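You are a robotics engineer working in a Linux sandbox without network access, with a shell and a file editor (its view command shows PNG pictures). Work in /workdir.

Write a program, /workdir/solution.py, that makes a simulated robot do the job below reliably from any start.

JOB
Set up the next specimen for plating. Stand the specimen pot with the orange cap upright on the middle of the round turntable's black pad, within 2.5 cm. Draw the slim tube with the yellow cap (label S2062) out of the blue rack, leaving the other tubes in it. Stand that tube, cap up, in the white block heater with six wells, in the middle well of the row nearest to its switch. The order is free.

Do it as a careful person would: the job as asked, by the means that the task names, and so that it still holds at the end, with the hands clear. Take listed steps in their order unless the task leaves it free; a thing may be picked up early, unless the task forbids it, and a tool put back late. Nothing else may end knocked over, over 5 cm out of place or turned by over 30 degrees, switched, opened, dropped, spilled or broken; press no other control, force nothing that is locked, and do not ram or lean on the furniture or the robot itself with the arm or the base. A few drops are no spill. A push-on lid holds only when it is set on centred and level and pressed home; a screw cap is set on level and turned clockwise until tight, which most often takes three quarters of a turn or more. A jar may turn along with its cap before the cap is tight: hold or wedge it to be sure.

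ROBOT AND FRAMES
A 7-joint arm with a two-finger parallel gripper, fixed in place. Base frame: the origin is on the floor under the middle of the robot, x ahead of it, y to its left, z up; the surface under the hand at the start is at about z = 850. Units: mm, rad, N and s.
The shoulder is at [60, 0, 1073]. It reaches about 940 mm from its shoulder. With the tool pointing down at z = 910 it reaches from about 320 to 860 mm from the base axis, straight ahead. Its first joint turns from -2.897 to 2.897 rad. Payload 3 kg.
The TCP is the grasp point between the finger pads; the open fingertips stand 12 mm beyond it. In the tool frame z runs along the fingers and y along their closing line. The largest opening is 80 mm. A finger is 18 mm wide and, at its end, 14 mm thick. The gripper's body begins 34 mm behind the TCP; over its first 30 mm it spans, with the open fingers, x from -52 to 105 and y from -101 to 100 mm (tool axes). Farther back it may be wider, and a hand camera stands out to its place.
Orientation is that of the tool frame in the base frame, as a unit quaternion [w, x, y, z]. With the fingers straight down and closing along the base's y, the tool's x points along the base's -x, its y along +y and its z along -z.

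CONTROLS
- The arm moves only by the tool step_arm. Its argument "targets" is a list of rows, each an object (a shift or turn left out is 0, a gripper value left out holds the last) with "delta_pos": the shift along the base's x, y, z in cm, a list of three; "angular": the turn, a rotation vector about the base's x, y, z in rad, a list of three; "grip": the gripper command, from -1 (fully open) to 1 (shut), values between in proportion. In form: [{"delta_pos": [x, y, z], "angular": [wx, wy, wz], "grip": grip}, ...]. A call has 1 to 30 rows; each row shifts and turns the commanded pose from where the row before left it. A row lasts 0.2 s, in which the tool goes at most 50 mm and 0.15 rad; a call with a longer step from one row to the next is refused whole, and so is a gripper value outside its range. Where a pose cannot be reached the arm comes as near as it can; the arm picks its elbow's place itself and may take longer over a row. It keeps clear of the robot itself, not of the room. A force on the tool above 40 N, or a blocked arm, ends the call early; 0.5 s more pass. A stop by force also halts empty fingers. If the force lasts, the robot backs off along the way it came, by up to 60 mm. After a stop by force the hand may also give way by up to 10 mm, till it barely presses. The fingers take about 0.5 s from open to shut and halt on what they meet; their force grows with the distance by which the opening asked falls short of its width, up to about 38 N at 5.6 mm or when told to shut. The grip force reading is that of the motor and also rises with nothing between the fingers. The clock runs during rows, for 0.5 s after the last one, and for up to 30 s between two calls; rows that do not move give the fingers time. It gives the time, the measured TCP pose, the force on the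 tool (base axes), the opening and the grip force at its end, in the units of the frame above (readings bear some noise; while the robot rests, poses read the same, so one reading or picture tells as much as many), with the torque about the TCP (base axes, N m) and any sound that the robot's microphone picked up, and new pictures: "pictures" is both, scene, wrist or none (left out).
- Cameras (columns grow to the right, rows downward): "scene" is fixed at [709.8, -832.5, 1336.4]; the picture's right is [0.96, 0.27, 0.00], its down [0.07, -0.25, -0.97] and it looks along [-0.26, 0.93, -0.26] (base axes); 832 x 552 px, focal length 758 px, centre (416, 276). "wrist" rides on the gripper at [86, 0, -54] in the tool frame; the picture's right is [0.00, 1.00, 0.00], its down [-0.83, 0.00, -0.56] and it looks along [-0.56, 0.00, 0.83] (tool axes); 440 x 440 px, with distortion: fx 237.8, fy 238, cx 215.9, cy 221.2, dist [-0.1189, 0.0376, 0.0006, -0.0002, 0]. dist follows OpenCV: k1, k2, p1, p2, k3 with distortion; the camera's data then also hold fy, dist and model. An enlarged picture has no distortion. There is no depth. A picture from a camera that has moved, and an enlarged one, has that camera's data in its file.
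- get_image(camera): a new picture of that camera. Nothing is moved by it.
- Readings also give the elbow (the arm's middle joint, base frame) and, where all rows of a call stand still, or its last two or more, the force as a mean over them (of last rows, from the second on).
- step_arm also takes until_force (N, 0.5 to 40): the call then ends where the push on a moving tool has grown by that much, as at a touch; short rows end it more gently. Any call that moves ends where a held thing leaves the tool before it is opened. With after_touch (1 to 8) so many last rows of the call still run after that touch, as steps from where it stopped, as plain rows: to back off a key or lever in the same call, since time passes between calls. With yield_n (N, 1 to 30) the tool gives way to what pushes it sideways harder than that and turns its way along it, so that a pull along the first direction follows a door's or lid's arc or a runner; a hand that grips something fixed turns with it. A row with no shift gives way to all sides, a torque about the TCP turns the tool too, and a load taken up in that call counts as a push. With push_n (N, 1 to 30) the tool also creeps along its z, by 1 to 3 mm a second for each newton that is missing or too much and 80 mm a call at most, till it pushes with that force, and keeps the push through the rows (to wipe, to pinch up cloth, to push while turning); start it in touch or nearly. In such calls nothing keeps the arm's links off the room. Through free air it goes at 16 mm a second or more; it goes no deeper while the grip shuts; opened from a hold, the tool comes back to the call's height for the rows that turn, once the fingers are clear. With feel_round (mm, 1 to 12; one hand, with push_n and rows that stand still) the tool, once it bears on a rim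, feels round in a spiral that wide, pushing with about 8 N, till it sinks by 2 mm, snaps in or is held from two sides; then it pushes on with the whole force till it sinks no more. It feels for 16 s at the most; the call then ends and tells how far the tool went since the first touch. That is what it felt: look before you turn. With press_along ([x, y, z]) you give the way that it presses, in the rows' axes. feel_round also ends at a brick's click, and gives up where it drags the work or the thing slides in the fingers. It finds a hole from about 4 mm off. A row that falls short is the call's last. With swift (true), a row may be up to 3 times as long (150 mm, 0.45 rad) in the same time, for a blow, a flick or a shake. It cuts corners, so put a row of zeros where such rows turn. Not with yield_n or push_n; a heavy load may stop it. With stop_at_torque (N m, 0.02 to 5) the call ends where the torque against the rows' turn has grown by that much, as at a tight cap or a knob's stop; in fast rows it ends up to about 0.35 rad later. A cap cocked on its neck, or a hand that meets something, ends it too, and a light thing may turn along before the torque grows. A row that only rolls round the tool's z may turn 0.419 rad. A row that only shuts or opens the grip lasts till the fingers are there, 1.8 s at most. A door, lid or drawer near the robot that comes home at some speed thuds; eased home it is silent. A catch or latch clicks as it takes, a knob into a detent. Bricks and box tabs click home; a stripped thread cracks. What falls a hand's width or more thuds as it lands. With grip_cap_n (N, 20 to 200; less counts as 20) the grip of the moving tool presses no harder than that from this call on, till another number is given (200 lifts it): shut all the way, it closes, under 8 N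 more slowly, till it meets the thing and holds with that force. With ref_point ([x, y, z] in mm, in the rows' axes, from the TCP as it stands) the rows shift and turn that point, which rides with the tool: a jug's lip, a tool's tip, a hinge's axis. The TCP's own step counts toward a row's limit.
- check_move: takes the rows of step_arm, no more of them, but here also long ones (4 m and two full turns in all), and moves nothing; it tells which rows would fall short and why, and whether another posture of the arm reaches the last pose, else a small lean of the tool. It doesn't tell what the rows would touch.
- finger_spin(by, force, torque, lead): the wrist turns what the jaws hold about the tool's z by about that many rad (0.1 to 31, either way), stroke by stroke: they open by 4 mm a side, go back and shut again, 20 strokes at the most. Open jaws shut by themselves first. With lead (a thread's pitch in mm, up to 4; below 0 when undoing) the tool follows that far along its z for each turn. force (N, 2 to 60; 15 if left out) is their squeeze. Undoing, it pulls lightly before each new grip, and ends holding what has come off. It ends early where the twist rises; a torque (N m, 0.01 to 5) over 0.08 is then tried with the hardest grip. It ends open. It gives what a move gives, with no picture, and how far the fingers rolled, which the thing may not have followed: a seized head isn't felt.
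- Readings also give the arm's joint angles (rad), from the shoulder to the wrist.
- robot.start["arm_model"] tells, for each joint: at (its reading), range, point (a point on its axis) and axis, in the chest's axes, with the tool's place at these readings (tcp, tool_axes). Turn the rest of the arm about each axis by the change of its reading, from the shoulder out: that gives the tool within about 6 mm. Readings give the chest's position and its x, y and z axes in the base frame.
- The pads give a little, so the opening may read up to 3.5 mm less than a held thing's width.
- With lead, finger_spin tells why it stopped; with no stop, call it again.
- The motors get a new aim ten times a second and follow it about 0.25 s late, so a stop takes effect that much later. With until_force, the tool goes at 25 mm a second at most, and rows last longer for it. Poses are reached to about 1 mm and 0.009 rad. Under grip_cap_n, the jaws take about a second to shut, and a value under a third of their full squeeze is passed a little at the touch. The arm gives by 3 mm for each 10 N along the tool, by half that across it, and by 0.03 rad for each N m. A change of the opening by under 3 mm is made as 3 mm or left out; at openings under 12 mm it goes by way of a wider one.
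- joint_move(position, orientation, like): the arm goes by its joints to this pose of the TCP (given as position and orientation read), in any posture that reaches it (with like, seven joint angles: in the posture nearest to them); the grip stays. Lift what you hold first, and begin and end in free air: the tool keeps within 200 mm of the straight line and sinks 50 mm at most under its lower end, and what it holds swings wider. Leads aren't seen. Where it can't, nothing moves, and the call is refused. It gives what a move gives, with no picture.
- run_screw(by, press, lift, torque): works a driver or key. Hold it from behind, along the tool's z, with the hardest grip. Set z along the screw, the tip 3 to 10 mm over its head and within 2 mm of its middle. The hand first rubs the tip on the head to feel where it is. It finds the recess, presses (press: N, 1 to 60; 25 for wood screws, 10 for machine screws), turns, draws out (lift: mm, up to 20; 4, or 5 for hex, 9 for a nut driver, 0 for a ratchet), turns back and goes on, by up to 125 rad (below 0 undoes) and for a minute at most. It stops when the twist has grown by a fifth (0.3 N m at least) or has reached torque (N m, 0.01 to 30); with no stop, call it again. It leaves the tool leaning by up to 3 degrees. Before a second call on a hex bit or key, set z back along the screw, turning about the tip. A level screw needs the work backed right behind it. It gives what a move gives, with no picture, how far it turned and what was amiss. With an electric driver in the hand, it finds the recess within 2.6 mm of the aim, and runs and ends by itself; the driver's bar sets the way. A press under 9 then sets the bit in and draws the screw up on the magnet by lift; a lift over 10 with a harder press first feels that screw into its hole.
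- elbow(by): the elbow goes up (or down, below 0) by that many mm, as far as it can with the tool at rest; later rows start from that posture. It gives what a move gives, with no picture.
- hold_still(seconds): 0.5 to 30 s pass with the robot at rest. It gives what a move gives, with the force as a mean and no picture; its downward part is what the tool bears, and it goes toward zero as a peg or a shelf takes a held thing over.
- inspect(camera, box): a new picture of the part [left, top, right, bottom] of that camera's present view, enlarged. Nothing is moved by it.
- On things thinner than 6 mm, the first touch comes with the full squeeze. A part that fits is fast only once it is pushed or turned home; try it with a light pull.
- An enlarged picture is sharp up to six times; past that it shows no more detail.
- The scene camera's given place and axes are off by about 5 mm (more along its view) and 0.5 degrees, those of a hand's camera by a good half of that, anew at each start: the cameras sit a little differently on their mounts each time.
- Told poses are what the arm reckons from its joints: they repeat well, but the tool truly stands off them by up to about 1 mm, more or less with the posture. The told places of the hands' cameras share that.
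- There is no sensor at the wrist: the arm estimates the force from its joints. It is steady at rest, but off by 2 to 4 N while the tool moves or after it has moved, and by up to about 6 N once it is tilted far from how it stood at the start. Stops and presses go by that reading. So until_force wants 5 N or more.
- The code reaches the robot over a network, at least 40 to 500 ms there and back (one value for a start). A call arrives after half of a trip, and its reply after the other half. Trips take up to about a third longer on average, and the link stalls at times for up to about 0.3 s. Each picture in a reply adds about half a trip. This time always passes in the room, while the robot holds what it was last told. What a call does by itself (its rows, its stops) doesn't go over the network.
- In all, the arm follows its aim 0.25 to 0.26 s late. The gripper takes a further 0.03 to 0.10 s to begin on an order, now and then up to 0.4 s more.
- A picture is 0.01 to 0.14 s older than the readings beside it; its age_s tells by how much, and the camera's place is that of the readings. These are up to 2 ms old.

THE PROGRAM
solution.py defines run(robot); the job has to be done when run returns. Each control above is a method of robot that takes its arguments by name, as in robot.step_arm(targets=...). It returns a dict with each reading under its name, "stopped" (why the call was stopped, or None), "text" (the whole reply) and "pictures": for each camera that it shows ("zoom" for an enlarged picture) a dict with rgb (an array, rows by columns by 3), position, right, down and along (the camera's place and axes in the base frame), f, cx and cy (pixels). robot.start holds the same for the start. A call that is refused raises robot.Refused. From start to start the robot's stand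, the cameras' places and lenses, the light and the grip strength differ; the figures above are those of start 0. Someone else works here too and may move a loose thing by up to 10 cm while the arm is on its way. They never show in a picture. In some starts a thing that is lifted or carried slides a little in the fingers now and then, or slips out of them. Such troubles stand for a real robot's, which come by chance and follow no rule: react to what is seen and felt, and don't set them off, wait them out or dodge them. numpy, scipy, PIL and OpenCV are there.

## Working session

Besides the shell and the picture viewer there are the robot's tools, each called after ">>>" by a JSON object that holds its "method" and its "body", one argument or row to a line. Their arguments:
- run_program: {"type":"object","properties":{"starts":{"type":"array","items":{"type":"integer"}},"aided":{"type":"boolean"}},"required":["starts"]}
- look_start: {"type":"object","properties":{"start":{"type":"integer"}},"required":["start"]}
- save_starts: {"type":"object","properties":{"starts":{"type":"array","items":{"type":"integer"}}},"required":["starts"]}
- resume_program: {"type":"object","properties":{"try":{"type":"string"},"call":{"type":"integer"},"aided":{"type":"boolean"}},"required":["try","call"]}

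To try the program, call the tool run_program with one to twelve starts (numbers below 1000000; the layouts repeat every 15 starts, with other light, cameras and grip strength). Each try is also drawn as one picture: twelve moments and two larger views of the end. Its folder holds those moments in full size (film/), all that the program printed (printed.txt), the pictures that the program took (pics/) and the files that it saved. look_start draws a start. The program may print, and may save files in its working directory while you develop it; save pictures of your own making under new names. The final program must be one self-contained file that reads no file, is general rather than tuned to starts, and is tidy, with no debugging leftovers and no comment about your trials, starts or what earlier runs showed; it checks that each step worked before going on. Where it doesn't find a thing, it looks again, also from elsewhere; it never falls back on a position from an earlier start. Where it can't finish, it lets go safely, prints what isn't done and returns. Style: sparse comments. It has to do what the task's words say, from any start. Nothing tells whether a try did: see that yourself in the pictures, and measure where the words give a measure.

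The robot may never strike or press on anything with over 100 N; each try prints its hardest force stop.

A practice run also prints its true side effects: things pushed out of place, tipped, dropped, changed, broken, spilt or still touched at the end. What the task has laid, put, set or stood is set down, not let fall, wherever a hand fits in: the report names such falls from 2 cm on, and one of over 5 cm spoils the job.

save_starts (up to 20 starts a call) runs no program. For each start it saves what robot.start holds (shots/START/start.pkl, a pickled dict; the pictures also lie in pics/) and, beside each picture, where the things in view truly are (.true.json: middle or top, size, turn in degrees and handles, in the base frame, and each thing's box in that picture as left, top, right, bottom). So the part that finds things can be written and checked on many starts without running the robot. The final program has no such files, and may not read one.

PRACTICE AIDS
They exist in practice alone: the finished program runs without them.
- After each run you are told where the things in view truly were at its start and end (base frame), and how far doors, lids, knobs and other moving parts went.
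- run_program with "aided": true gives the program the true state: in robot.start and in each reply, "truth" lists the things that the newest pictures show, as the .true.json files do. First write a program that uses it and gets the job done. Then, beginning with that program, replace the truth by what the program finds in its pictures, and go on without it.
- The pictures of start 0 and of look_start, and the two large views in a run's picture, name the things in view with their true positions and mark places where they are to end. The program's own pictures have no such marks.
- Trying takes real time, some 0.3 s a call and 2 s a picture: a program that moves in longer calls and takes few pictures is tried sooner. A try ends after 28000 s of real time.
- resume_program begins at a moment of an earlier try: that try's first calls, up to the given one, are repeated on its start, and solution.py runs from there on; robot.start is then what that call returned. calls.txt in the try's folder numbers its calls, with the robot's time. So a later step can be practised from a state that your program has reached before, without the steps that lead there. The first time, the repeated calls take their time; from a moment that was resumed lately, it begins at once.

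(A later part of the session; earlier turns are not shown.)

>>> {"method": "run_program", "body": {
  "starts": [101,200,201,202,203,204,205,206,207,208,209,210]
}}

```text
start 101: the program ran to its end; ended at 114 s after 80 calls; force stops 0; side effects: none; picture: runs/012_start101/film.png
truly, at the start (base frame, mm): specimen pot middle [449.0, 237.0, 884.0], turned 135.0 degrees; turntable's pad top [693.0, 283.0, 882.0], turned 135.0 degrees; sample tube middle [364.0, 630.0, 903.0], turned -32.0 degrees; block heater's middle front well top [665.0, 594.0, 900.0], turned 135.0 degrees; tube cap middle [339.0, 605.0, 948.0], turned -65.0 degrees; tube cap middle [364.0, 579.0, 948.0], turned -54.0 degrees; tube cap middle [364.0, 630.0, 948.0], turned -32.0 degrees; sample tube middle [339.0, 605.0, 903.0], turned -65.0 degrees; tube cap middle [339.0, 655.0, 948.0], turned -43.0 degrees; sample tube middle [364.0, 579.0, 903.0], turned -54.0 degrees; tube cap middle [415.0, 579.0, 948.0], turned -21.0 degrees; sample tube middle [339.0, 655.0, 903.0], turned -43.0 degrees; blue tube rack middle [364.0, 605.0, 875.0], turned -45.0 degrees; sample tube middle [415.0, 579.0, 903.0], turned -21.0 degrees; pot cap middle [449.0, 237.0, 915.0], turned 135.0 degrees; white tube rack middle [230.0, 739.0, 875.0], turned -45.0 degrees
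truly, at the end (base frame, mm): specimen pot middle [693.0, 283.0, 916.0], turned 129.0 degrees; turntable's pad top [693.0, 283.0, 882.0], turned 135.0 degrees; sample tube middle [664.0, 595.0, 949.0], turned 12.0 degrees; block heater's middle front well top [665.0, 594.0, 900.0], turned 135.0 degrees; pot cap middle [693.0, 283.0, 947.0], turned 129.0 degrees; wire loop middle [784.0, 179.0, 960.0], turned 135.0 degrees; turntable disc middle [693.0, 283.0, 877.0], turned to 0.0 degrees (shut 0.0, open 360.0); plate turntable middle [693.0, 283.0, 860.0], turned -45.0 degrees; steriliser switch middle [767.0, 385.0, 897.0], turned to 0.0 degrees (shut 0.0, open 90.0); wire loop middle [816.0, 148.0, 960.0], turned 135.0 degrees; petri dish lid middle [594.0, 382.0, 861.0], turned -45.0 degrees; loop stand middle [795.0, 159.0, 872.0], turned -45.0 degrees; pot cap middle [555.0, 131.0, 915.0], turned 135.0 degrees; blood agar dish middle [594.0, 382.0, 857.0], turned -45.0 degrees; loop steriliser middle [813.0, 417.0, 936.0], turned -45.0 degrees; specimen pot middle [555.0, 131.0, 884.0], turned 135.0 degrees
truly, parts that move: block heater switch turns from 0 (shut) to 90 (open) degrees: 0 at the start, 0 to 0 on the way, 0 at the end; mixer cup slides from 0 (shut) to 4 (open) mm: -0 at the start, -0 to -0 on the way, -0 at the end; steriliser switch turns from 0 (shut) to 90 (open) degrees: 0 at the start, 0 to 0 on the way, 0 at the end; vortex mixer switch turns from 0 (shut) to 90 (open) degrees: 0 at the start, 0 to 0 on the way, 0 at the end; turntable disc turns from 0 (shut) to 360 (open) degrees: 0 at the start, 0 to 0 on the way, 0 at the end
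Done.

start 200: the program ran to its end; ended at 94 s after 78 calls; force stops 0; side effects: none; picture: runs/012_start200/film.png
truly, at the start (base frame, mm): specimen pot middle [378.0, 166.0, 884.0], turned 135.0 degrees; turntable's pad top [622.0, 212.0, 882.0], turned 135.0 degrees; sample tube middle [293.0, 559.0, 903.0], turned -32.0 degrees; block heater's middle front well top [594.0, 523.0, 900.0], turned 135.0 degrees; pot cap middle [378.0, 166.0, 915.0], turned 135.0 degrees; tube cap middle [293.0, 508.0, 948.0], turned -54.0 degrees; tube cap middle [344.0, 508.0, 948.0], turned -21.0 degrees; tube cap middle [268.0, 534.0, 948.0], turned -65.0 degrees; sample tube middle [293.0, 508.0, 903.0], turned -54.0 degrees; tube cap middle [293.0, 559.0, 948.0], turned -32.0 degrees; sample tube middle [344.0, 508.0, 903.0], turned -21.0 degrees; sample tube middle [268.0, 534.0, 903.0], turned -65.0 degrees; petri dish lid middle [438.0, 389.0, 861.0], turned -20.0 degrees; tube cap middle [268.0, 585.0, 948.0], turned -43.0 degrees; chocolate agar dish middle [438.0, 389.0, 857.0], turned -20.0 degrees; blue tube rack middle [293.0, 534.0, 875.0], turned -45.0 degrees
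truly, at the end (base frame, mm): specimen pot middle [623.0, 212.0, 916.0], turned 128.0 degrees; turntable's pad top [622.0, 212.0, 882.0], turned 135.0 degrees; sample tube middle [594.0, 523.0, 949.0], turned 13.0 degrees; block heater's middle front well top [594.0, 523.0, 900.0], turned 135.0 degrees; pot cap middle [623.0, 212.0, 947.0], turned 128.0 degrees; wire loop middle [714.0, 108.0, 960.0], turned 135.0 degrees; turntable disc middle [622.0, 212.0, 877.0], turned to 0.4 degrees (shut 0.0, open 360.0); plate turntable middle [622.0, 212.0, 860.0], turned -45.0 degrees; steriliser switch middle [697.0, 315.0, 897.0], turned to 0.0 degrees (shut 0.0, open 90.0); wire loop middle [745.0, 77.0, 960.0], turned 135.0 degrees; petri dish lid middle [523.0, 311.0, 861.0], turned -45.0 degrees; loop stand middle [725.0, 88.0, 872.0], turned -45.0 degrees; pot cap middle [484.0, 60.0, 915.0], turned 135.0 degrees; blood agar dish middle [523.0, 311.0, 857.0], turned -45.0 degrees; loop steriliser middle [742.0, 346.0, 936.0], turned -45.0 degrees; specimen pot middle [484.0, 60.0, 884.0], turned 135.0 degrees
truly, parts that move: block heater switch turns from 0 (shut) to 90 (open) degrees: 0 at the start, 0 to 0 on the way, 0 at the end; mixer cup slides from 0 (shut) to 4 (open) mm: -0 at the start, -0 to -0 on the way, -0 at the end; vortex mixer switch turns from 0 (shut) to 90 (open) degrees: 0 at the start, 0 to 0 on the way, 0 at the end; steriliser switch turns from 0 (shut) to 90 (open) degrees: 0 at the start, 0 to 0 on the way, 0 at the end; turntable disc turns from 0 (shut) to 360 (open) degrees: 0 at the start, 0 to 0.4 on the way, 0.4 at the end
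Done.

start 201: the program ran to its end; ended at 91 s after 80 calls; force stops 0; side effects: none; picture: runs/012_start201/film.png
truly, at the start (base frame, mm): specimen pot middle [484.0, 131.0, 884.0], turned 135.0 degrees; turntable's pad top [728.0, 177.0, 882.0], turned 135.0 degrees; sample tube middle [400.0, 524.0, 903.0], turned -32.0 degrees; block heater's middle front well top [700.0, 488.0, 900.0], turned 135.0 degrees; pot cap middle [590.0, 25.0, 915.0], turned 135.0 degrees; pot cap middle [484.0, 131.0, 915.0], turned 135.0 degrees; specimen pot middle [590.0, 25.0, 884.0], turned 135.0 degrees
truly, at the end (base frame, mm): specimen pot middle [729.0, 177.0, 916.0], turned 128.0 degrees; turntable's pad top [728.0, 177.0, 882.0], turned 134.0 degrees; sample tube middle [700.0, 488.0, 949.0], turned 6.0 degrees; block heater's middle front well top [700.0, 488.0, 900.0], turned 135.0 degrees; pot cap middle [729.0, 177.0, 947.0], turned 128.0 degrees; wire loop middle [820.0, 73.0, 960.0], turned 135.0 degrees; turntable disc middle [728.0, 177.0, 877.0], turned to -0.6 degrees (shut 0.0, open 360.0); plate turntable middle [728.0, 177.0, 860.0], turned -45.0 degrees; steriliser switch middle [803.0, 279.0, 897.0], turned to 0.0 degrees (shut 0.0, open 90.0); wire loop middle [851.0, 42.0, 960.0], turned 135.0 degrees; petri dish lid middle [629.0, 276.0, 861.0], turned -45.0 degrees; loop stand middle [831.0, 53.0, 872.0], turned -45.0 degrees; pot cap middle [590.0, 25.0, 915.0], turned 135.0 degrees; blood agar dish middle [629.0, 276.0, 857.0], turned -45.0 degrees; loop steriliser middle [849.0, 311.0, 936.0], turned -45.0 degrees; specimen pot middle [590.0, 25.0, 884.0], turned 135.0 degrees
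truly, parts that move: turntable disc turns from 0 (shut) to 360 (open) degrees: 0 at the start, -0.6 to 0 on the way, -0.6 at the end; steriliser switch turns from 0 (shut) to 90 (open) degrees: 0 at the start, 0 to 0 on the way, 0 at the end; block heater switch turns from 0 (shut) to 90 (open) degrees: 0 at the start, 0 to 0 on the way, 0 at the end; mixer cup slides from 0 (shut) to 4 (open) mm: -0 at the start, -0 to -0 on the way, -0 at the end; vortex mixer switch turns from 0 (shut) to 90 (open) degrees: 0 at the start, 0 to 0 on the way, 0 at the end
Done.

start 202: the program ran to its end; ended at 94 s after 83 calls; force stops 0; side effects: none; picture: runs/012_start202/film.png
truly, at the start (base frame, mm): specimen pot middle [414.0, 131.0, 884.0], turned 135.0 degrees; turntable's pad top [658.0, 177.0, 882.0], turned 135.0 degrees; sample tube middle [329.0, 524.0, 903.0], turned -32.0 degrees; block heater's middle front well top [629.0, 488.0, 900.0], turned 135.0 degrees; tube cap middle [303.0, 499.0, 948.0], turned -65.0 degrees; tube cap middle [329.0, 473.0, 948.0], turned -54.0 degrees; tube cap middle [329.0, 524.0, 948.0], turned -32.0 degrees; tube cap middle [303.0, 549.0, 948.0], turned -43.0 degrees; tube cap middle [380.0, 473.0, 948.0], turned -21.0 degrees; sample tube middle [303.0, 499.0, 903.0], turned -65.0 degrees; sample tube middle [329.0, 473.0, 903.0], turned -54.0 degrees; sample tube middle [303.0, 549.0, 903.0], turned -43.0 degrees; sample tube middle [380.0, 473.0, 903.0], turned -21.0 degrees; blue tube rack middle [329.0, 499.0, 875.0], turned -45.0 degrees; white tube rack middle [194.0, 633.0, 875.0], turned -45.0 degrees; pot cap middle [414.0, 131.0, 915.0], turned 135.0 degrees
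truly, at the end (base frame, mm): specimen pot middle [657.0, 177.0, 916.0], turned 131.0 degrees; turntable's pad top [658.0, 177.0, 882.0], turned 135.0 degrees; sample tube middle [630.0, 488.0, 949.0], turned 10.0 degrees; block heater's middle front well top [629.0, 488.0, 900.0], turned 135.0 degrees; pot cap middle [657.0, 177.0, 947.0], turned 131.0 degrees; wire loop middle [749.0, 73.0, 960.0], turned 135.0 degrees; turntable disc middle [658.0, 177.0, 877.0], turned to 0.3 degrees (shut 0.0, open 360.0); plate turntable middle [658.0, 177.0, 860.0], turned -45.0 degrees; steriliser switch middle [732.0, 279.0, 897.0], turned to 0.0 degrees (shut 0.0, open 90.0); wire loop middle [780.0, 42.0, 960.0], turned 135.0 degrees; petri dish lid middle [559.0, 276.0, 861.0], turned -45.0 degrees; loop stand middle [760.0, 53.0, 872.0], turned -45.0 degrees; pot cap middle [520.0, 25.0, 915.0], turned 135.0 degrees; blood agar dish middle [559.0, 276.0, 857.0], turned -45.0 degrees; loop steriliser middle [778.0, 311.0, 936.0], turned -45.0 degrees; specimen pot middle [520.0, 25.0, 884.0], turned 135.0 degrees
truly, parts that move: vortex mixer switch turns from 0 (shut) to 90 (open) degrees: 0 at the start, 0 to 0 on the way, 0 at the end; block heater switch turns from 0 (shut) to 90 (open) degrees: 0 at the start, 0 to 0 on the way, 0 at the end; mixer cup slides from 0 (shut) to 4 (open) mm: -0 at the start, -0 to -0 on the way, -0 at the end; steriliser switch turns from 0 (shut) to 90 (open) degrees: 0 at the start, 0 to 0 on the way, 0 at the end; turntable disc turns from 0 (shut) to 360 (open) degrees: 0 at the start, 0 to 0.3 on the way, 0.3 at the end
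Done.

start 203: the program ran to its end; ended at 125 s after 80 calls; force stops 0; side effects: none; picture: runs/012_start203/film.png
truly, at the start (base frame, mm): specimen pot middle [484.0, 272.0, 884.0], turned 135.0 degrees; turntable's pad top [728.0, 318.0, 882.0], turned 135.0 degrees; sample tube middle [400.0, 665.0, 903.0], turned -32.0 degrees; block heater's middle front well top [700.0, 629.0, 900.0], turned 135.0 degrees; pot cap middle [590.0, 166.0, 915.0], turned 135.0 degrees; pot cap middle [484.0, 272.0, 915.0], turned 135.0 degrees; specimen pot middle [590.0, 166.0, 884.0], turned 135.0 degrees
truly, at the end (base frame, mm): specimen pot middle [729.0, 318.0, 916.0], turned 128.0 degrees; turntable's pad top [728.0, 318.0, 882.0], turned 135.0 degrees; sample tube middle [701.0, 630.0, 949.0], turned 13.0 degrees; block heater's middle front well top [700.0, 629.0, 900.0], turned 135.0 degrees; pot cap middle [729.0, 318.0, 947.0], turned 128.0 degrees; wire loop middle [820.0, 215.0, 960.0], turned 135.0 degrees; turntable disc middle [728.0, 318.0, 877.0], turned to 0.0 degrees (shut 0.0, open 360.0); plate turntable middle [728.0, 318.0, 860.0], turned -45.0 degrees; steriliser switch middle [803.0, 421.0, 897.0], turned to 0.0 degrees (shut 0.0, open 90.0); wire loop middle [851.0, 183.0, 960.0], turned 135.0 degrees; petri dish lid middle [629.0, 417.0, 861.0], turned -45.0 degrees; loop stand middle [831.0, 194.0, 872.0], turned -45.0 degrees; pot cap middle [590.0, 166.0, 915.0], turned 135.0 degrees; blood agar dish middle [629.0, 417.0, 857.0], turned -45.0 degrees; loop steriliser middle [849.0, 453.0, 936.0], turned -45.0 degrees; specimen pot middle [590.0, 166.0, 884.0], turned 135.0 degrees
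truly, parts that move: turntable disc turns from 0 (shut) to 360 (open) degrees: 0 at the start, 0 to 0 on the way, 0 at the end; block heater switch turns from 0 (shut) to 90 (open) degrees: 0 at the start, 0 to 0 on the way, 0 at the end; mixer cup slides from 0 (shut) to 4 (open) mm: -0 at the start, -0 to -0 on the way, -0 at the end; steriliser switch turns from 0 (shut) to 90 (open) degrees: 0 at the start, 0 to 0 on the way, 0 at the end; vortex mixer switch turns from 0 (shut) to 90 (open) degrees: 0 at the start, 0 to 0 on the way, 0 at the end
Done.

start 204: the program ran to its end; ended at 119 s after 95 calls; force stops 0; side effects: none; picture: runs/012_start204/film.png
truly, at the start (base frame, mm): specimen pot middle [520.0, 237.0, 884.0], turned 135.0 degrees; turntable's pad top [764.0, 283.0, 882.0], turned 135.0 degrees; sample tube middle [435.0, 630.0, 903.0], turned -32.0 degrees; block heater's middle front well top [735.0, 594.0, 900.0], turned 135.0 degrees; pot cap middle [520.0, 237.0, 915.0], turned 135.0 degrees; pot cap middle [626.0, 131.0, 915.0], turned 135.0 degrees; tube cap middle [435.0, 579.0, 948.0], turned -54.0 degrees; tube cap middle [486.0, 579.0, 948.0], turned -21.0 degrees; petri dish lid middle [580.0, 460.0, 861.0], turned -20.0 degrees; specimen pot middle [626.0, 131.0, 884.0], turned 135.0 degrees; tube cap middle [409.0, 605.0, 948.0], turned -65.0 degrees; chocolate agar dish middle [580.0, 460.0, 857.0], turned -20.0 degrees; petri dish lid middle [665.0, 382.0, 861.0], turned -45.0 degrees; sample tube middle [435.0, 579.0, 903.0], turned -54.0 degrees; sample tube middle [486.0, 579.0, 903.0], turned -21.0 degrees; blood agar dish middle [665.0, 382.0, 857.0], turned -45.0 degrees
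truly, at the end (base frame, mm): specimen pot middle [764.0, 283.0, 916.0], turned 130.0 degrees; turntable's pad top [764.0, 283.0, 882.0], turned 135.0 degrees; block heater's middle front well top [735.0, 594.0, 900.0], turned 135.0 degrees; pot cap middle [764.0, 283.0, 947.0], turned 130.0 degrees; wire loop middle [855.0, 179.0, 960.0], turned 135.0 degrees; turntable disc middle [764.0, 283.0, 877.0], turned to -0.1 degrees (shut 0.0, open 360.0); plate turntable middle [764.0, 283.0, 860.0], turned -45.0 degrees; steriliser switch middle [838.0, 385.0, 897.0], turned to 0.0 degrees (shut 0.0, open 90.0); wire loop middle [886.0, 148.0, 960.0], turned 135.0 degrees; petri dish lid middle [665.0, 382.0, 861.0], turned -45.0 degrees; loop stand middle [866.0, 159.0, 872.0], turned -45.0 degrees; pot cap middle [626.0, 131.0, 915.0], turned 135.0 degrees; blood agar dish middle [665.0, 382.0, 857.0], turned -45.0 degrees; loop steriliser middle [884.0, 417.0, 936.0], turned -45.0 degrees; specimen pot middle [626.0, 131.0, 884.0], turned 135.0 degrees; petri dish lid middle [997.0, 205.0, 861.0], turned 5.0 degrees
truly, parts that move: turntable disc turns from 0 (shut) to 360 (open) degrees: 0 at the start, -0.1 to 0 on the way, -0.1 at the end; vortex mixer switch turns from 0 (shut) to 90 (open) degrees: 0 at the start, 0 to 0 on the way, 0 at the end; block heater switch turns from 0 (shut) to 90 (open) degrees: 0 at the start, 0 to 0 on the way, 0 at the end; mixer cup slides from 0 (shut) to 4 (open) mm: -0 at the start, -0 to -0 on the way, -0 at the end; steriliser switch turns from 0 (shut) to 90 (open) degrees: 0 at the start, 0 to 0 on the way, 0 at the end
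Done.

start 205: the program ran to its end; ended at 118 s after 80 calls; force stops 0; side effects: none; picture: runs/012_start205/film.png
truly, at the start (base frame, mm): specimen pot middle [449.0, 166.0, 884.0], turned 135.0 degrees; turntable's pad top [693.0, 212.0, 882.0], turned 135.0 degrees; sample tube middle [364.0, 559.0, 903.0], turned -32.0 degrees; block heater's middle front well top [665.0, 523.0, 900.0], turned 135.0 degrees; pot cap middle [449.0, 166.0, 915.0], turned 135.0 degrees; pot cap middle [555.0, 60.0, 915.0], turned 135.0 degrees; specimen pot middle [555.0, 60.0, 884.0], turned 135.0 degrees
truly, at the end (base frame, mm): specimen pot middle [693.0, 212.0, 916.0], turned 130.0 degrees; turntable's pad top [693.0, 212.0, 882.0], turned 136.0 degrees; sample tube middle [665.0, 524.0, 949.0], turned 9.0 degrees; pot cap middle [693.0, 212.0, 947.0], turned 130.0 degrees; wire loop middle [784.0, 108.0, 960.0], turned 135.0 degrees; turntable disc middle [693.0, 212.0, 877.0], turned to 1.0 degrees (shut 0.0, open 360.0); plate turntable middle [693.0, 212.0, 860.0], turned -45.0 degrees; steriliser switch middle [767.0, 315.0, 897.0], turned to 0.0 degrees (shut 0.0, open 90.0); wire loop middle [816.0, 77.0, 960.0], turned 135.0 degrees; petri dish lid middle [594.0, 311.0, 861.0], turned -45.0 degrees; pot cap middle [555.0, 60.0, 915.0], turned 135.0 degrees; loop stand middle [795.0, 88.0, 872.0], turned -45.0 degrees; blood agar dish middle [594.0, 311.0, 857.0], turned -45.0 degrees; loop steriliser middle [813.0, 346.0, 936.0], turned -45.0 degrees; specimen pot middle [555.0, 60.0, 884.0], turned 135.0 degrees; petri dish lid middle [926.0, 134.0, 861.0], turned 5.0 degrees
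truly, parts that move: turntable disc turns from 0 (shut) to 360 (open) degrees: 0 at the start, 0 to 1 on the way, 1 at the end; steriliser switch turns from 0 (shut) to 90 (open) degrees: 0 at the start, 0 to 0 on the way, 0 at the end; block heater switch turns from 0 (shut) to 90 (open) degrees: 0 at the start, 0 to 0 on the way, 0 at the end; mixer cup slides from 0 (shut) to 4 (open) mm: -0 at the start, -0 to -0 on the way, -0 at the end; vortex mixer switch turns from 0 (shut) to 90 (open) degrees: 0 at the start, 0 to 0 on the way, 0 at the end
Done.

start 206: the program ran to its end; ended at 91 s after 82 calls; force stops 0; side effects: none; picture: runs/012_start206/film.png
truly, at the start (base frame, mm): specimen pot middle [449.0, 237.0, 884.0], turned 135.0 degrees; turntable's pad top [693.0, 283.0, 882.0], turned 135.0 degrees; sample tube middle [364.0, 630.0, 903.0], turned -32.0 degrees; block heater's middle front well top [665.0, 594.0, 900.0], turned 135.0 degrees; tube cap middle [364.0, 579.0, 948.0], turned -54.0 degrees; tube cap middle [339.0, 605.0, 948.0], turned -65.0 degrees; tube cap middle [415.0, 579.0, 948.0], turned -21.0 degrees; tube cap middle [364.0, 630.0, 948.0], turned -32.0 degrees; tube cap middle [339.0, 655.0, 948.0], turned -43.0 degrees; sample tube middle [364.0, 579.0, 903.0], turned -54.0 degrees; sample tube middle [339.0, 605.0, 903.0], turned -65.0 degrees; sample tube middle [415.0, 579.0, 903.0], turned -21.0 degrees; pot cap middle [449.0, 237.0, 915.0], turned 135.0 degrees; sample tube middle [339.0, 655.0, 903.0], turned -43.0 degrees; blue tube rack middle [364.0, 605.0, 875.0], turned -45.0 degrees; petri dish lid middle [509.0, 460.0, 861.0], turned -20.0 degrees
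truly, at the end (base frame, mm): specimen pot middle [693.0, 282.0, 916.0], turned 129.0 degrees; turntable's pad top [693.0, 283.0, 882.0], turned 135.0 degrees; sample tube middle [665.0, 594.0, 949.0], turned 12.0 degrees; block heater's middle front well top [665.0, 594.0, 900.0], turned 135.0 degrees; pot cap middle [693.0, 282.0, 947.0], turned 129.0 degrees; wire loop middle [784.0, 179.0, 960.0], turned 135.0 degrees; turntable disc middle [693.0, 283.0, 877.0], turned to -0.1 degrees (shut 0.0, open 360.0); plate turntable middle [693.0, 283.0, 860.0], turned -45.0 degrees; steriliser switch middle [767.0, 385.0, 897.0], turned to 0.0 degrees (shut 0.0, open 90.0); wire loop middle [816.0, 148.0, 960.0], turned 135.0 degrees; petri dish lid middle [594.0, 382.0, 861.0], turned -45.0 degrees; loop stand middle [795.0, 159.0, 872.0], turned -45.0 degrees; pot cap middle [555.0, 131.0, 915.0], turned 135.0 degrees; blood agar dish middle [594.0, 382.0, 857.0], turned -45.0 degrees; loop steriliser middle [813.0, 417.0, 936.0], turned -45.0 degrees; specimen pot middle [555.0, 131.0, 884.0], turned 135.0 degrees
truly, parts that move: block heater switch turns from 0 (shut) to 90 (open) degrees: 0 at the start, 0 to 0 on the way, 0 at the end; mixer cup slides from 0 (shut) to 4 (open) mm: -0 at the start, -0 to -0 on the way, -0 at the end; steriliser switch turns from 0 (shut) to 90 (open) degrees: 0 at the start, 0 to 0 on the way, 0 at the end; vortex mixer switch turns from 0 (shut) to 90 (open) degrees: 0 at the start, 0 to 0 on the way, 0 at the end; turntable disc turns from 0 (shut) to 360 (open) degrees: 0 at the start, -0.1 to 0 on the way, -0.1 at the end
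Done.

start 207: the program ran to its end; ended at 84 s after 78 calls; force stops 0; side effects: none; picture: runs/012_start207/film.png
truly, at the start (base frame, mm): specimen pot middle [378.0, 166.0, 884.0], turned 135.0 degrees; turntable's pad top [622.0, 212.0, 882.0], turned 135.0 degrees; sample tube middle [293.0, 559.0, 903.0], turned -32.0 degrees; block heater's middle front well top [594.0, 523.0, 900.0], turned 135.0 degrees; pot cap middle [378.0, 166.0, 915.0], turned 135.0 degrees; tube cap middle [344.0, 508.0, 948.0], turned -21.0 degrees; tube cap middle [293.0, 508.0, 948.0], turned -54.0 degrees; petri dish lid middle [438.0, 389.0, 861.0], turned -20.0 degrees; chocolate agar dish middle [438.0, 389.0, 857.0], turned -20.0 degrees; petri dish lid middle [523.0, 311.0, 861.0], turned -45.0 degrees; tube cap middle [268.0, 534.0, 948.0], turned -65.0 degrees; sample tube middle [344.0, 508.0, 903.0], turned -21.0 degrees; blood agar dish middle [523.0, 311.0, 857.0], turned -45.0 degrees; pot cap middle [484.0, 60.0, 915.0], turned 135.0 degrees; tube cap middle [293.0, 559.0, 948.0], turned -32.0 degrees; sample tube middle [293.0, 508.0, 903.0], turned -54.0 degrees
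truly, at the end (base frame, mm): specimen pot middle [623.0, 212.0, 916.0], turned 129.0 degrees; turntable's pad top [622.0, 212.0, 882.0], turned 135.0 degrees; sample tube middle [594.0, 524.0, 949.0], turned 13.0 degrees; block heater's middle front well top [594.0, 523.0, 900.0], turned 135.0 degrees; pot cap middle [623.0, 212.0, 947.0], turned 129.0 degrees; wire loop middle [714.0, 108.0, 960.0], turned 135.0 degrees; turntable disc middle [622.0, 212.0, 877.0], turned to 0.2 degrees (shut 0.0, open 360.0); plate turntable middle [622.0, 212.0, 860.0], turned -45.0 degrees; steriliser switch middle [697.0, 315.0, 897.0], turned to 0.0 degrees (shut 0.0, open 90.0); wire loop middle [745.0, 77.0, 960.0], turned 135.0 degrees; petri dish lid middle [523.0, 311.0, 861.0], turned -45.0 degrees; loop stand middle [725.0, 88.0, 872.0], turned -45.0 degrees; pot cap middle [484.0, 60.0, 915.0], turned 135.0 degrees; blood agar dish middle [523.0, 311.0, 857.0], turned -45.0 degrees; loop steriliser middle [742.0, 346.0, 936.0], turned -45.0 degrees; specimen pot middle [484.0, 60.0, 884.0], turned 135.0 degrees
truly, parts that move: block heater switch turns from 0 (shut) to 90 (open) degrees: 0 at the start, 0 to 0 on the way, 0 at the end; mixer cup slides from 0 (shut) to 4 (open) mm: -0 at the start, -0 to -0 on the way, -0 at the end; vortex mixer switch turns from 0 (shut) to 90 (open) degrees: 0 at the start, 0 to 0 on the way, 0 at the end; steriliser switch turns from 0 (shut) to 90 (open) degrees: 0 at the start, 0 to 0 on the way, 0 at the end; turntable disc turns from 0 (shut) to 360 (open) degrees: 0 at the start, 0 to 0.2 on the way, 0.2 at the end
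Done.

start 208: the program ran to its end; ended at 88 s after 80 calls; force stops 0; side effects: none; picture: runs/012_start208/film.png
truly, at the start (base frame, mm): specimen pot middle [484.0, 131.0, 884.0], turned 135.0 degrees; turntable's pad top [728.0, 177.0, 882.0], turned 135.0 degrees; sample tube middle [400.0, 524.0, 903.0], turned -32.0 degrees; block heater's middle front well top [700.0, 488.0, 900.0], turned 135.0 degrees; pot cap middle [484.0, 131.0, 915.0], turned 135.0 degrees; pot cap middle [590.0, 25.0, 915.0], turned 135.0 degrees; specimen pot middle [590.0, 25.0, 884.0], turned 135.0 degrees; petri dish lid middle [629.0, 276.0, 861.0], turned -45.0 degrees; petri dish lid middle [544.0, 354.0, 861.0], turned -20.0 degrees; blood agar dish middle [629.0, 276.0, 857.0], turned -45.0 degrees; chocolate agar dish middle [544.0, 354.0, 857.0], turned -20.0 degrees; tube cap middle [450.0, 473.0, 948.0], turned -21.0 degrees; tube cap middle [400.0, 473.0, 948.0], turned -54.0 degrees; turntable disc middle [728.0, 177.0, 877.0], turned to 0.0 degrees (shut 0.0, open 360.0); plate turntable middle [728.0, 177.0, 860.0], turned -45.0 degrees; sample tube middle [450.0, 473.0, 903.0], turned -21.0 degrees
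truly, at the end (base frame, mm): specimen pot middle [729.0, 177.0, 916.0], turned 132.0 degrees; turntable's pad top [728.0, 177.0, 882.0], turned 135.0 degrees; sample tube middle [700.0, 488.0, 949.0], turned 6.0 degrees; block heater's middle front well top [700.0, 488.0, 900.0], turned 135.0 degrees; pot cap middle [729.0, 177.0, 947.0], turned 132.0 degrees; wire loop middle [820.0, 73.0, 960.0], turned 135.0 degrees; turntable disc middle [728.0, 177.0, 877.0], turned to -0.0 degrees (shut 0.0, open 360.0); plate turntable middle [728.0, 177.0, 860.0], turned -45.0 degrees; steriliser switch middle [803.0, 279.0, 897.0], turned to 0.0 degrees (shut 0.0, open 90.0); wire loop middle [851.0, 42.0, 960.0], turned 135.0 degrees; petri dish lid middle [629.0, 276.0, 861.0], turned -45.0 degrees; loop stand middle [831.0, 53.0, 872.0], turned -45.0 degrees; pot cap middle [590.0, 25.0, 915.0], turned 135.0 degrees; blood agar dish middle [629.0, 276.0, 857.0], turned -45.0 degrees; loop steriliser middle [849.0, 311.0, 936.0], turned -45.0 degrees; specimen pot middle [590.0, 25.0, 884.0], turned 135.0 degrees
truly, parts that move: turntable disc turns from 0 (shut) to 360 (open) degrees: 0 at the start, 0 to 0 on the way, -0 at the end; steriliser switch turns from 0 (shut) to 90 (open) degrees: 0 at the start, 0 to 0 on the way, 0 at the end; block heater switch turns from 0 (shut) to 90 (open) degrees: 0 at the start, 0 to 0 on the way, 0 at the end; mixer cup slides from 0 (shut) to 4 (open) mm: -0 at the start, -0 to -0 on the way, -0 at the end; vortex mixer switch turns from 0 (shut) to 90 (open) degrees: 0 at the start, 0 to 0 on the way, 0 at the end
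Done.

start 209: the program ran to its end; ended at 90 s after 82 calls; force stops 0; side effects: none; picture: runs/012_start209/film.png
truly, at the start (base frame, mm): specimen pot middle [414.0, 131.0, 884.0], turned 135.0 degrees; turntable's pad top [658.0, 177.0, 882.0], turned 135.0 degrees; sample tube middle [329.0, 524.0, 903.0], turned -32.0 degrees; block heater's middle front well top [629.0, 488.0, 900.0], turned 135.0 degrees; pot cap middle [414.0, 131.0, 915.0], turned 135.0 degrees; pot cap middle [520.0, 25.0, 915.0], turned 135.0 degrees; specimen pot middle [520.0, 25.0, 884.0], turned 135.0 degrees; petri dish lid middle [559.0, 276.0, 861.0], turned -45.0 degrees; blood agar dish middle [559.0, 276.0, 857.0], turned -45.0 degrees; turntable disc middle [658.0, 177.0, 877.0], turned to 0.0 degrees (shut 0.0, open 360.0); petri dish lid middle [474.0, 354.0, 861.0], turned -20.0 degrees; chocolate agar dish middle [474.0, 354.0, 857.0], turned -20.0 degrees; plate turntable middle [658.0, 177.0, 860.0], turned -45.0 degrees; wire loop middle [749.0, 73.0, 960.0], turned 135.0 degrees; tube cap middle [380.0, 473.0, 948.0], turned -21.0 degrees; steriliser switch middle [732.0, 279.0, 897.0], turned to 0.0 degrees (shut 0.0, open 90.0)
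truly, at the end (base frame, mm): specimen pot middle [658.0, 177.0, 916.0], turned 131.0 degrees; turntable's pad top [658.0, 177.0, 882.0], turned 135.0 degrees; sample tube middle [629.0, 488.0, 949.0], turned 10.0 degrees; block heater's middle front well top [629.0, 488.0, 900.0], turned 135.0 degrees; pot cap middle [658.0, 177.0, 947.0], turned 131.0 degrees; wire loop middle [749.0, 73.0, 960.0], turned 135.0 degrees; turntable disc middle [658.0, 177.0, 877.0], turned to -0.1 degrees (shut 0.0, open 360.0); plate turntable middle [658.0, 177.0, 860.0], turned -45.0 degrees; steriliser switch middle [732.0, 279.0, 897.0], turned to 0.0 degrees (shut 0.0, open 90.0); wire loop middle [780.0, 42.0, 960.0], turned 135.0 degrees; petri dish lid middle [559.0, 276.0, 861.0], turned -45.0 degrees; loop stand middle [760.0, 53.0, 872.0], turned -45.0 degrees; pot cap middle [520.0, 25.0, 915.0], turned 135.0 degrees; blood agar dish middle [559.0, 276.0, 857.0], turned -45.0 degrees; loop steriliser middle [778.0, 311.0, 936.0], turned -45.0 degrees; specimen pot middle [520.0, 25.0, 884.0], turned 135.0 degrees
truly, parts that move: turntable disc turns from 0 (shut) to 360 (open) degrees: 0 at the start, -0.1 to 0 on the way, -0.1 at the end; steriliser switch turns from 0 (shut) to 90 (open) degrees: 0 at the start, 0 to 0 on the way, 0 at the end; block heater switch turns from 0 (shut) to 90 (open) degrees: 0 at the start, 0 to 0 on the way, 0 at the end; mixer cup slides from 0 (shut) to 4 (open) mm: -0 at the start, -0 to -0 on the way, -0 at the end; vortex mixer switch turns from 0 (shut) to 90 (open) degrees: 0 at the start, 0 to 0 on the way, 0 at the end
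Done.

start 210: the program ran to its end; ended at 87 s after 80 calls; force stops 0; side effects: none; picture: runs/012_start210/film.png
truly, at the start (base frame, mm): specimen pot middle [414.0, 131.0, 884.0], turned 135.0 degrees; turntable's pad top [658.0, 177.0, 882.0], turned 135.0 degrees; sample tube middle [329.0, 524.0, 903.0], turned -32.0 degrees; block heater's middle front well top [629.0, 488.0, 900.0], turned 135.0 degrees; tube cap middle [380.0, 473.0, 948.0], turned -21.0 degrees; tube cap middle [329.0, 473.0, 948.0], turned -54.0 degrees; petri dish lid middle [474.0, 354.0, 861.0], turned -20.0 degrees; pot cap middle [414.0, 131.0, 915.0], turned 135.0 degrees; chocolate agar dish middle [474.0, 354.0, 857.0], turned -20.0 degrees; sample tube middle [380.0, 473.0, 903.0], turned -21.0 degrees; tube cap middle [303.0, 499.0, 948.0], turned -65.0 degrees; sample tube middle [329.0, 473.0, 903.0], turned -54.0 degrees; tube cap middle [329.0, 524.0, 948.0], turned -32.0 degrees; petri dish lid middle [559.0, 276.0, 861.0], turned -45.0 degrees; block heater switch middle [556.0, 465.0, 911.0], turned to 0.0 degrees (shut 0.0, open 90.0); blood agar dish middle [559.0, 276.0, 857.0], turned -45.0 degrees
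truly, at the end (base frame, mm): specimen pot middle [658.0, 177.0, 916.0], turned 131.0 degrees; turntable's pad top [658.0, 177.0, 882.0], turned 134.0 degrees; sample tube middle [629.0, 489.0, 949.0], turned 10.0 degrees; block heater's middle front well top [629.0, 488.0, 900.0], turned 135.0 degrees; pot cap middle [658.0, 177.0, 947.0], turned 131.0 degrees; wire loop middle [749.0, 73.0, 960.0], turned 135.0 degrees; turntable disc middle [658.0, 177.0, 877.0], turned to -0.6 degrees (shut 0.0, open 360.0); plate turntable middle [658.0, 177.0, 860.0], turned -45.0 degrees; steriliser switch middle [732.0, 279.0, 897.0], turned to 0.0 degrees (shut 0.0, open 90.0); wire loop middle [780.0, 42.0, 960.0], turned 135.0 degrees; petri dish lid middle [559.0, 276.0, 861.0], turned -45.0 degrees; loop stand middle [760.0, 53.0, 872.0], turned -45.0 degrees; pot cap middle [520.0, 25.0, 915.0], turned 135.0 degrees; blood agar dish middle [559.0, 276.0, 857.0], turned -45.0 degrees; loop steriliser middle [778.0, 311.0, 936.0], turned -45.0 degrees; specimen pot middle [520.0, 25.0, 884.0], turned 135.0 degrees
truly, parts that move: block heater switch turns from 0 (shut) to 90 (open) degrees: 0 at the start, 0 to 0 on the way, 0 at the end; mixer cup slides from 0 (shut) to 4 (open) mm: -0 at the start, -0 to -0 on the way, -0 at the end; vortex mixer switch turns from 0 (shut) to 90 (open) degrees: 0 at the start, 0 to 0 on the way, 0 at the end; steriliser switch turns from 0 (shut) to 90 (open) degrees: 0 at the start, 0 to 0 on the way, 0 at the end; turntable disc turns from 0 (shut) to 360 (open) degrees: 0 at the start, -0.6 to 0 on the way, -0.6 at the end
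Done.
```

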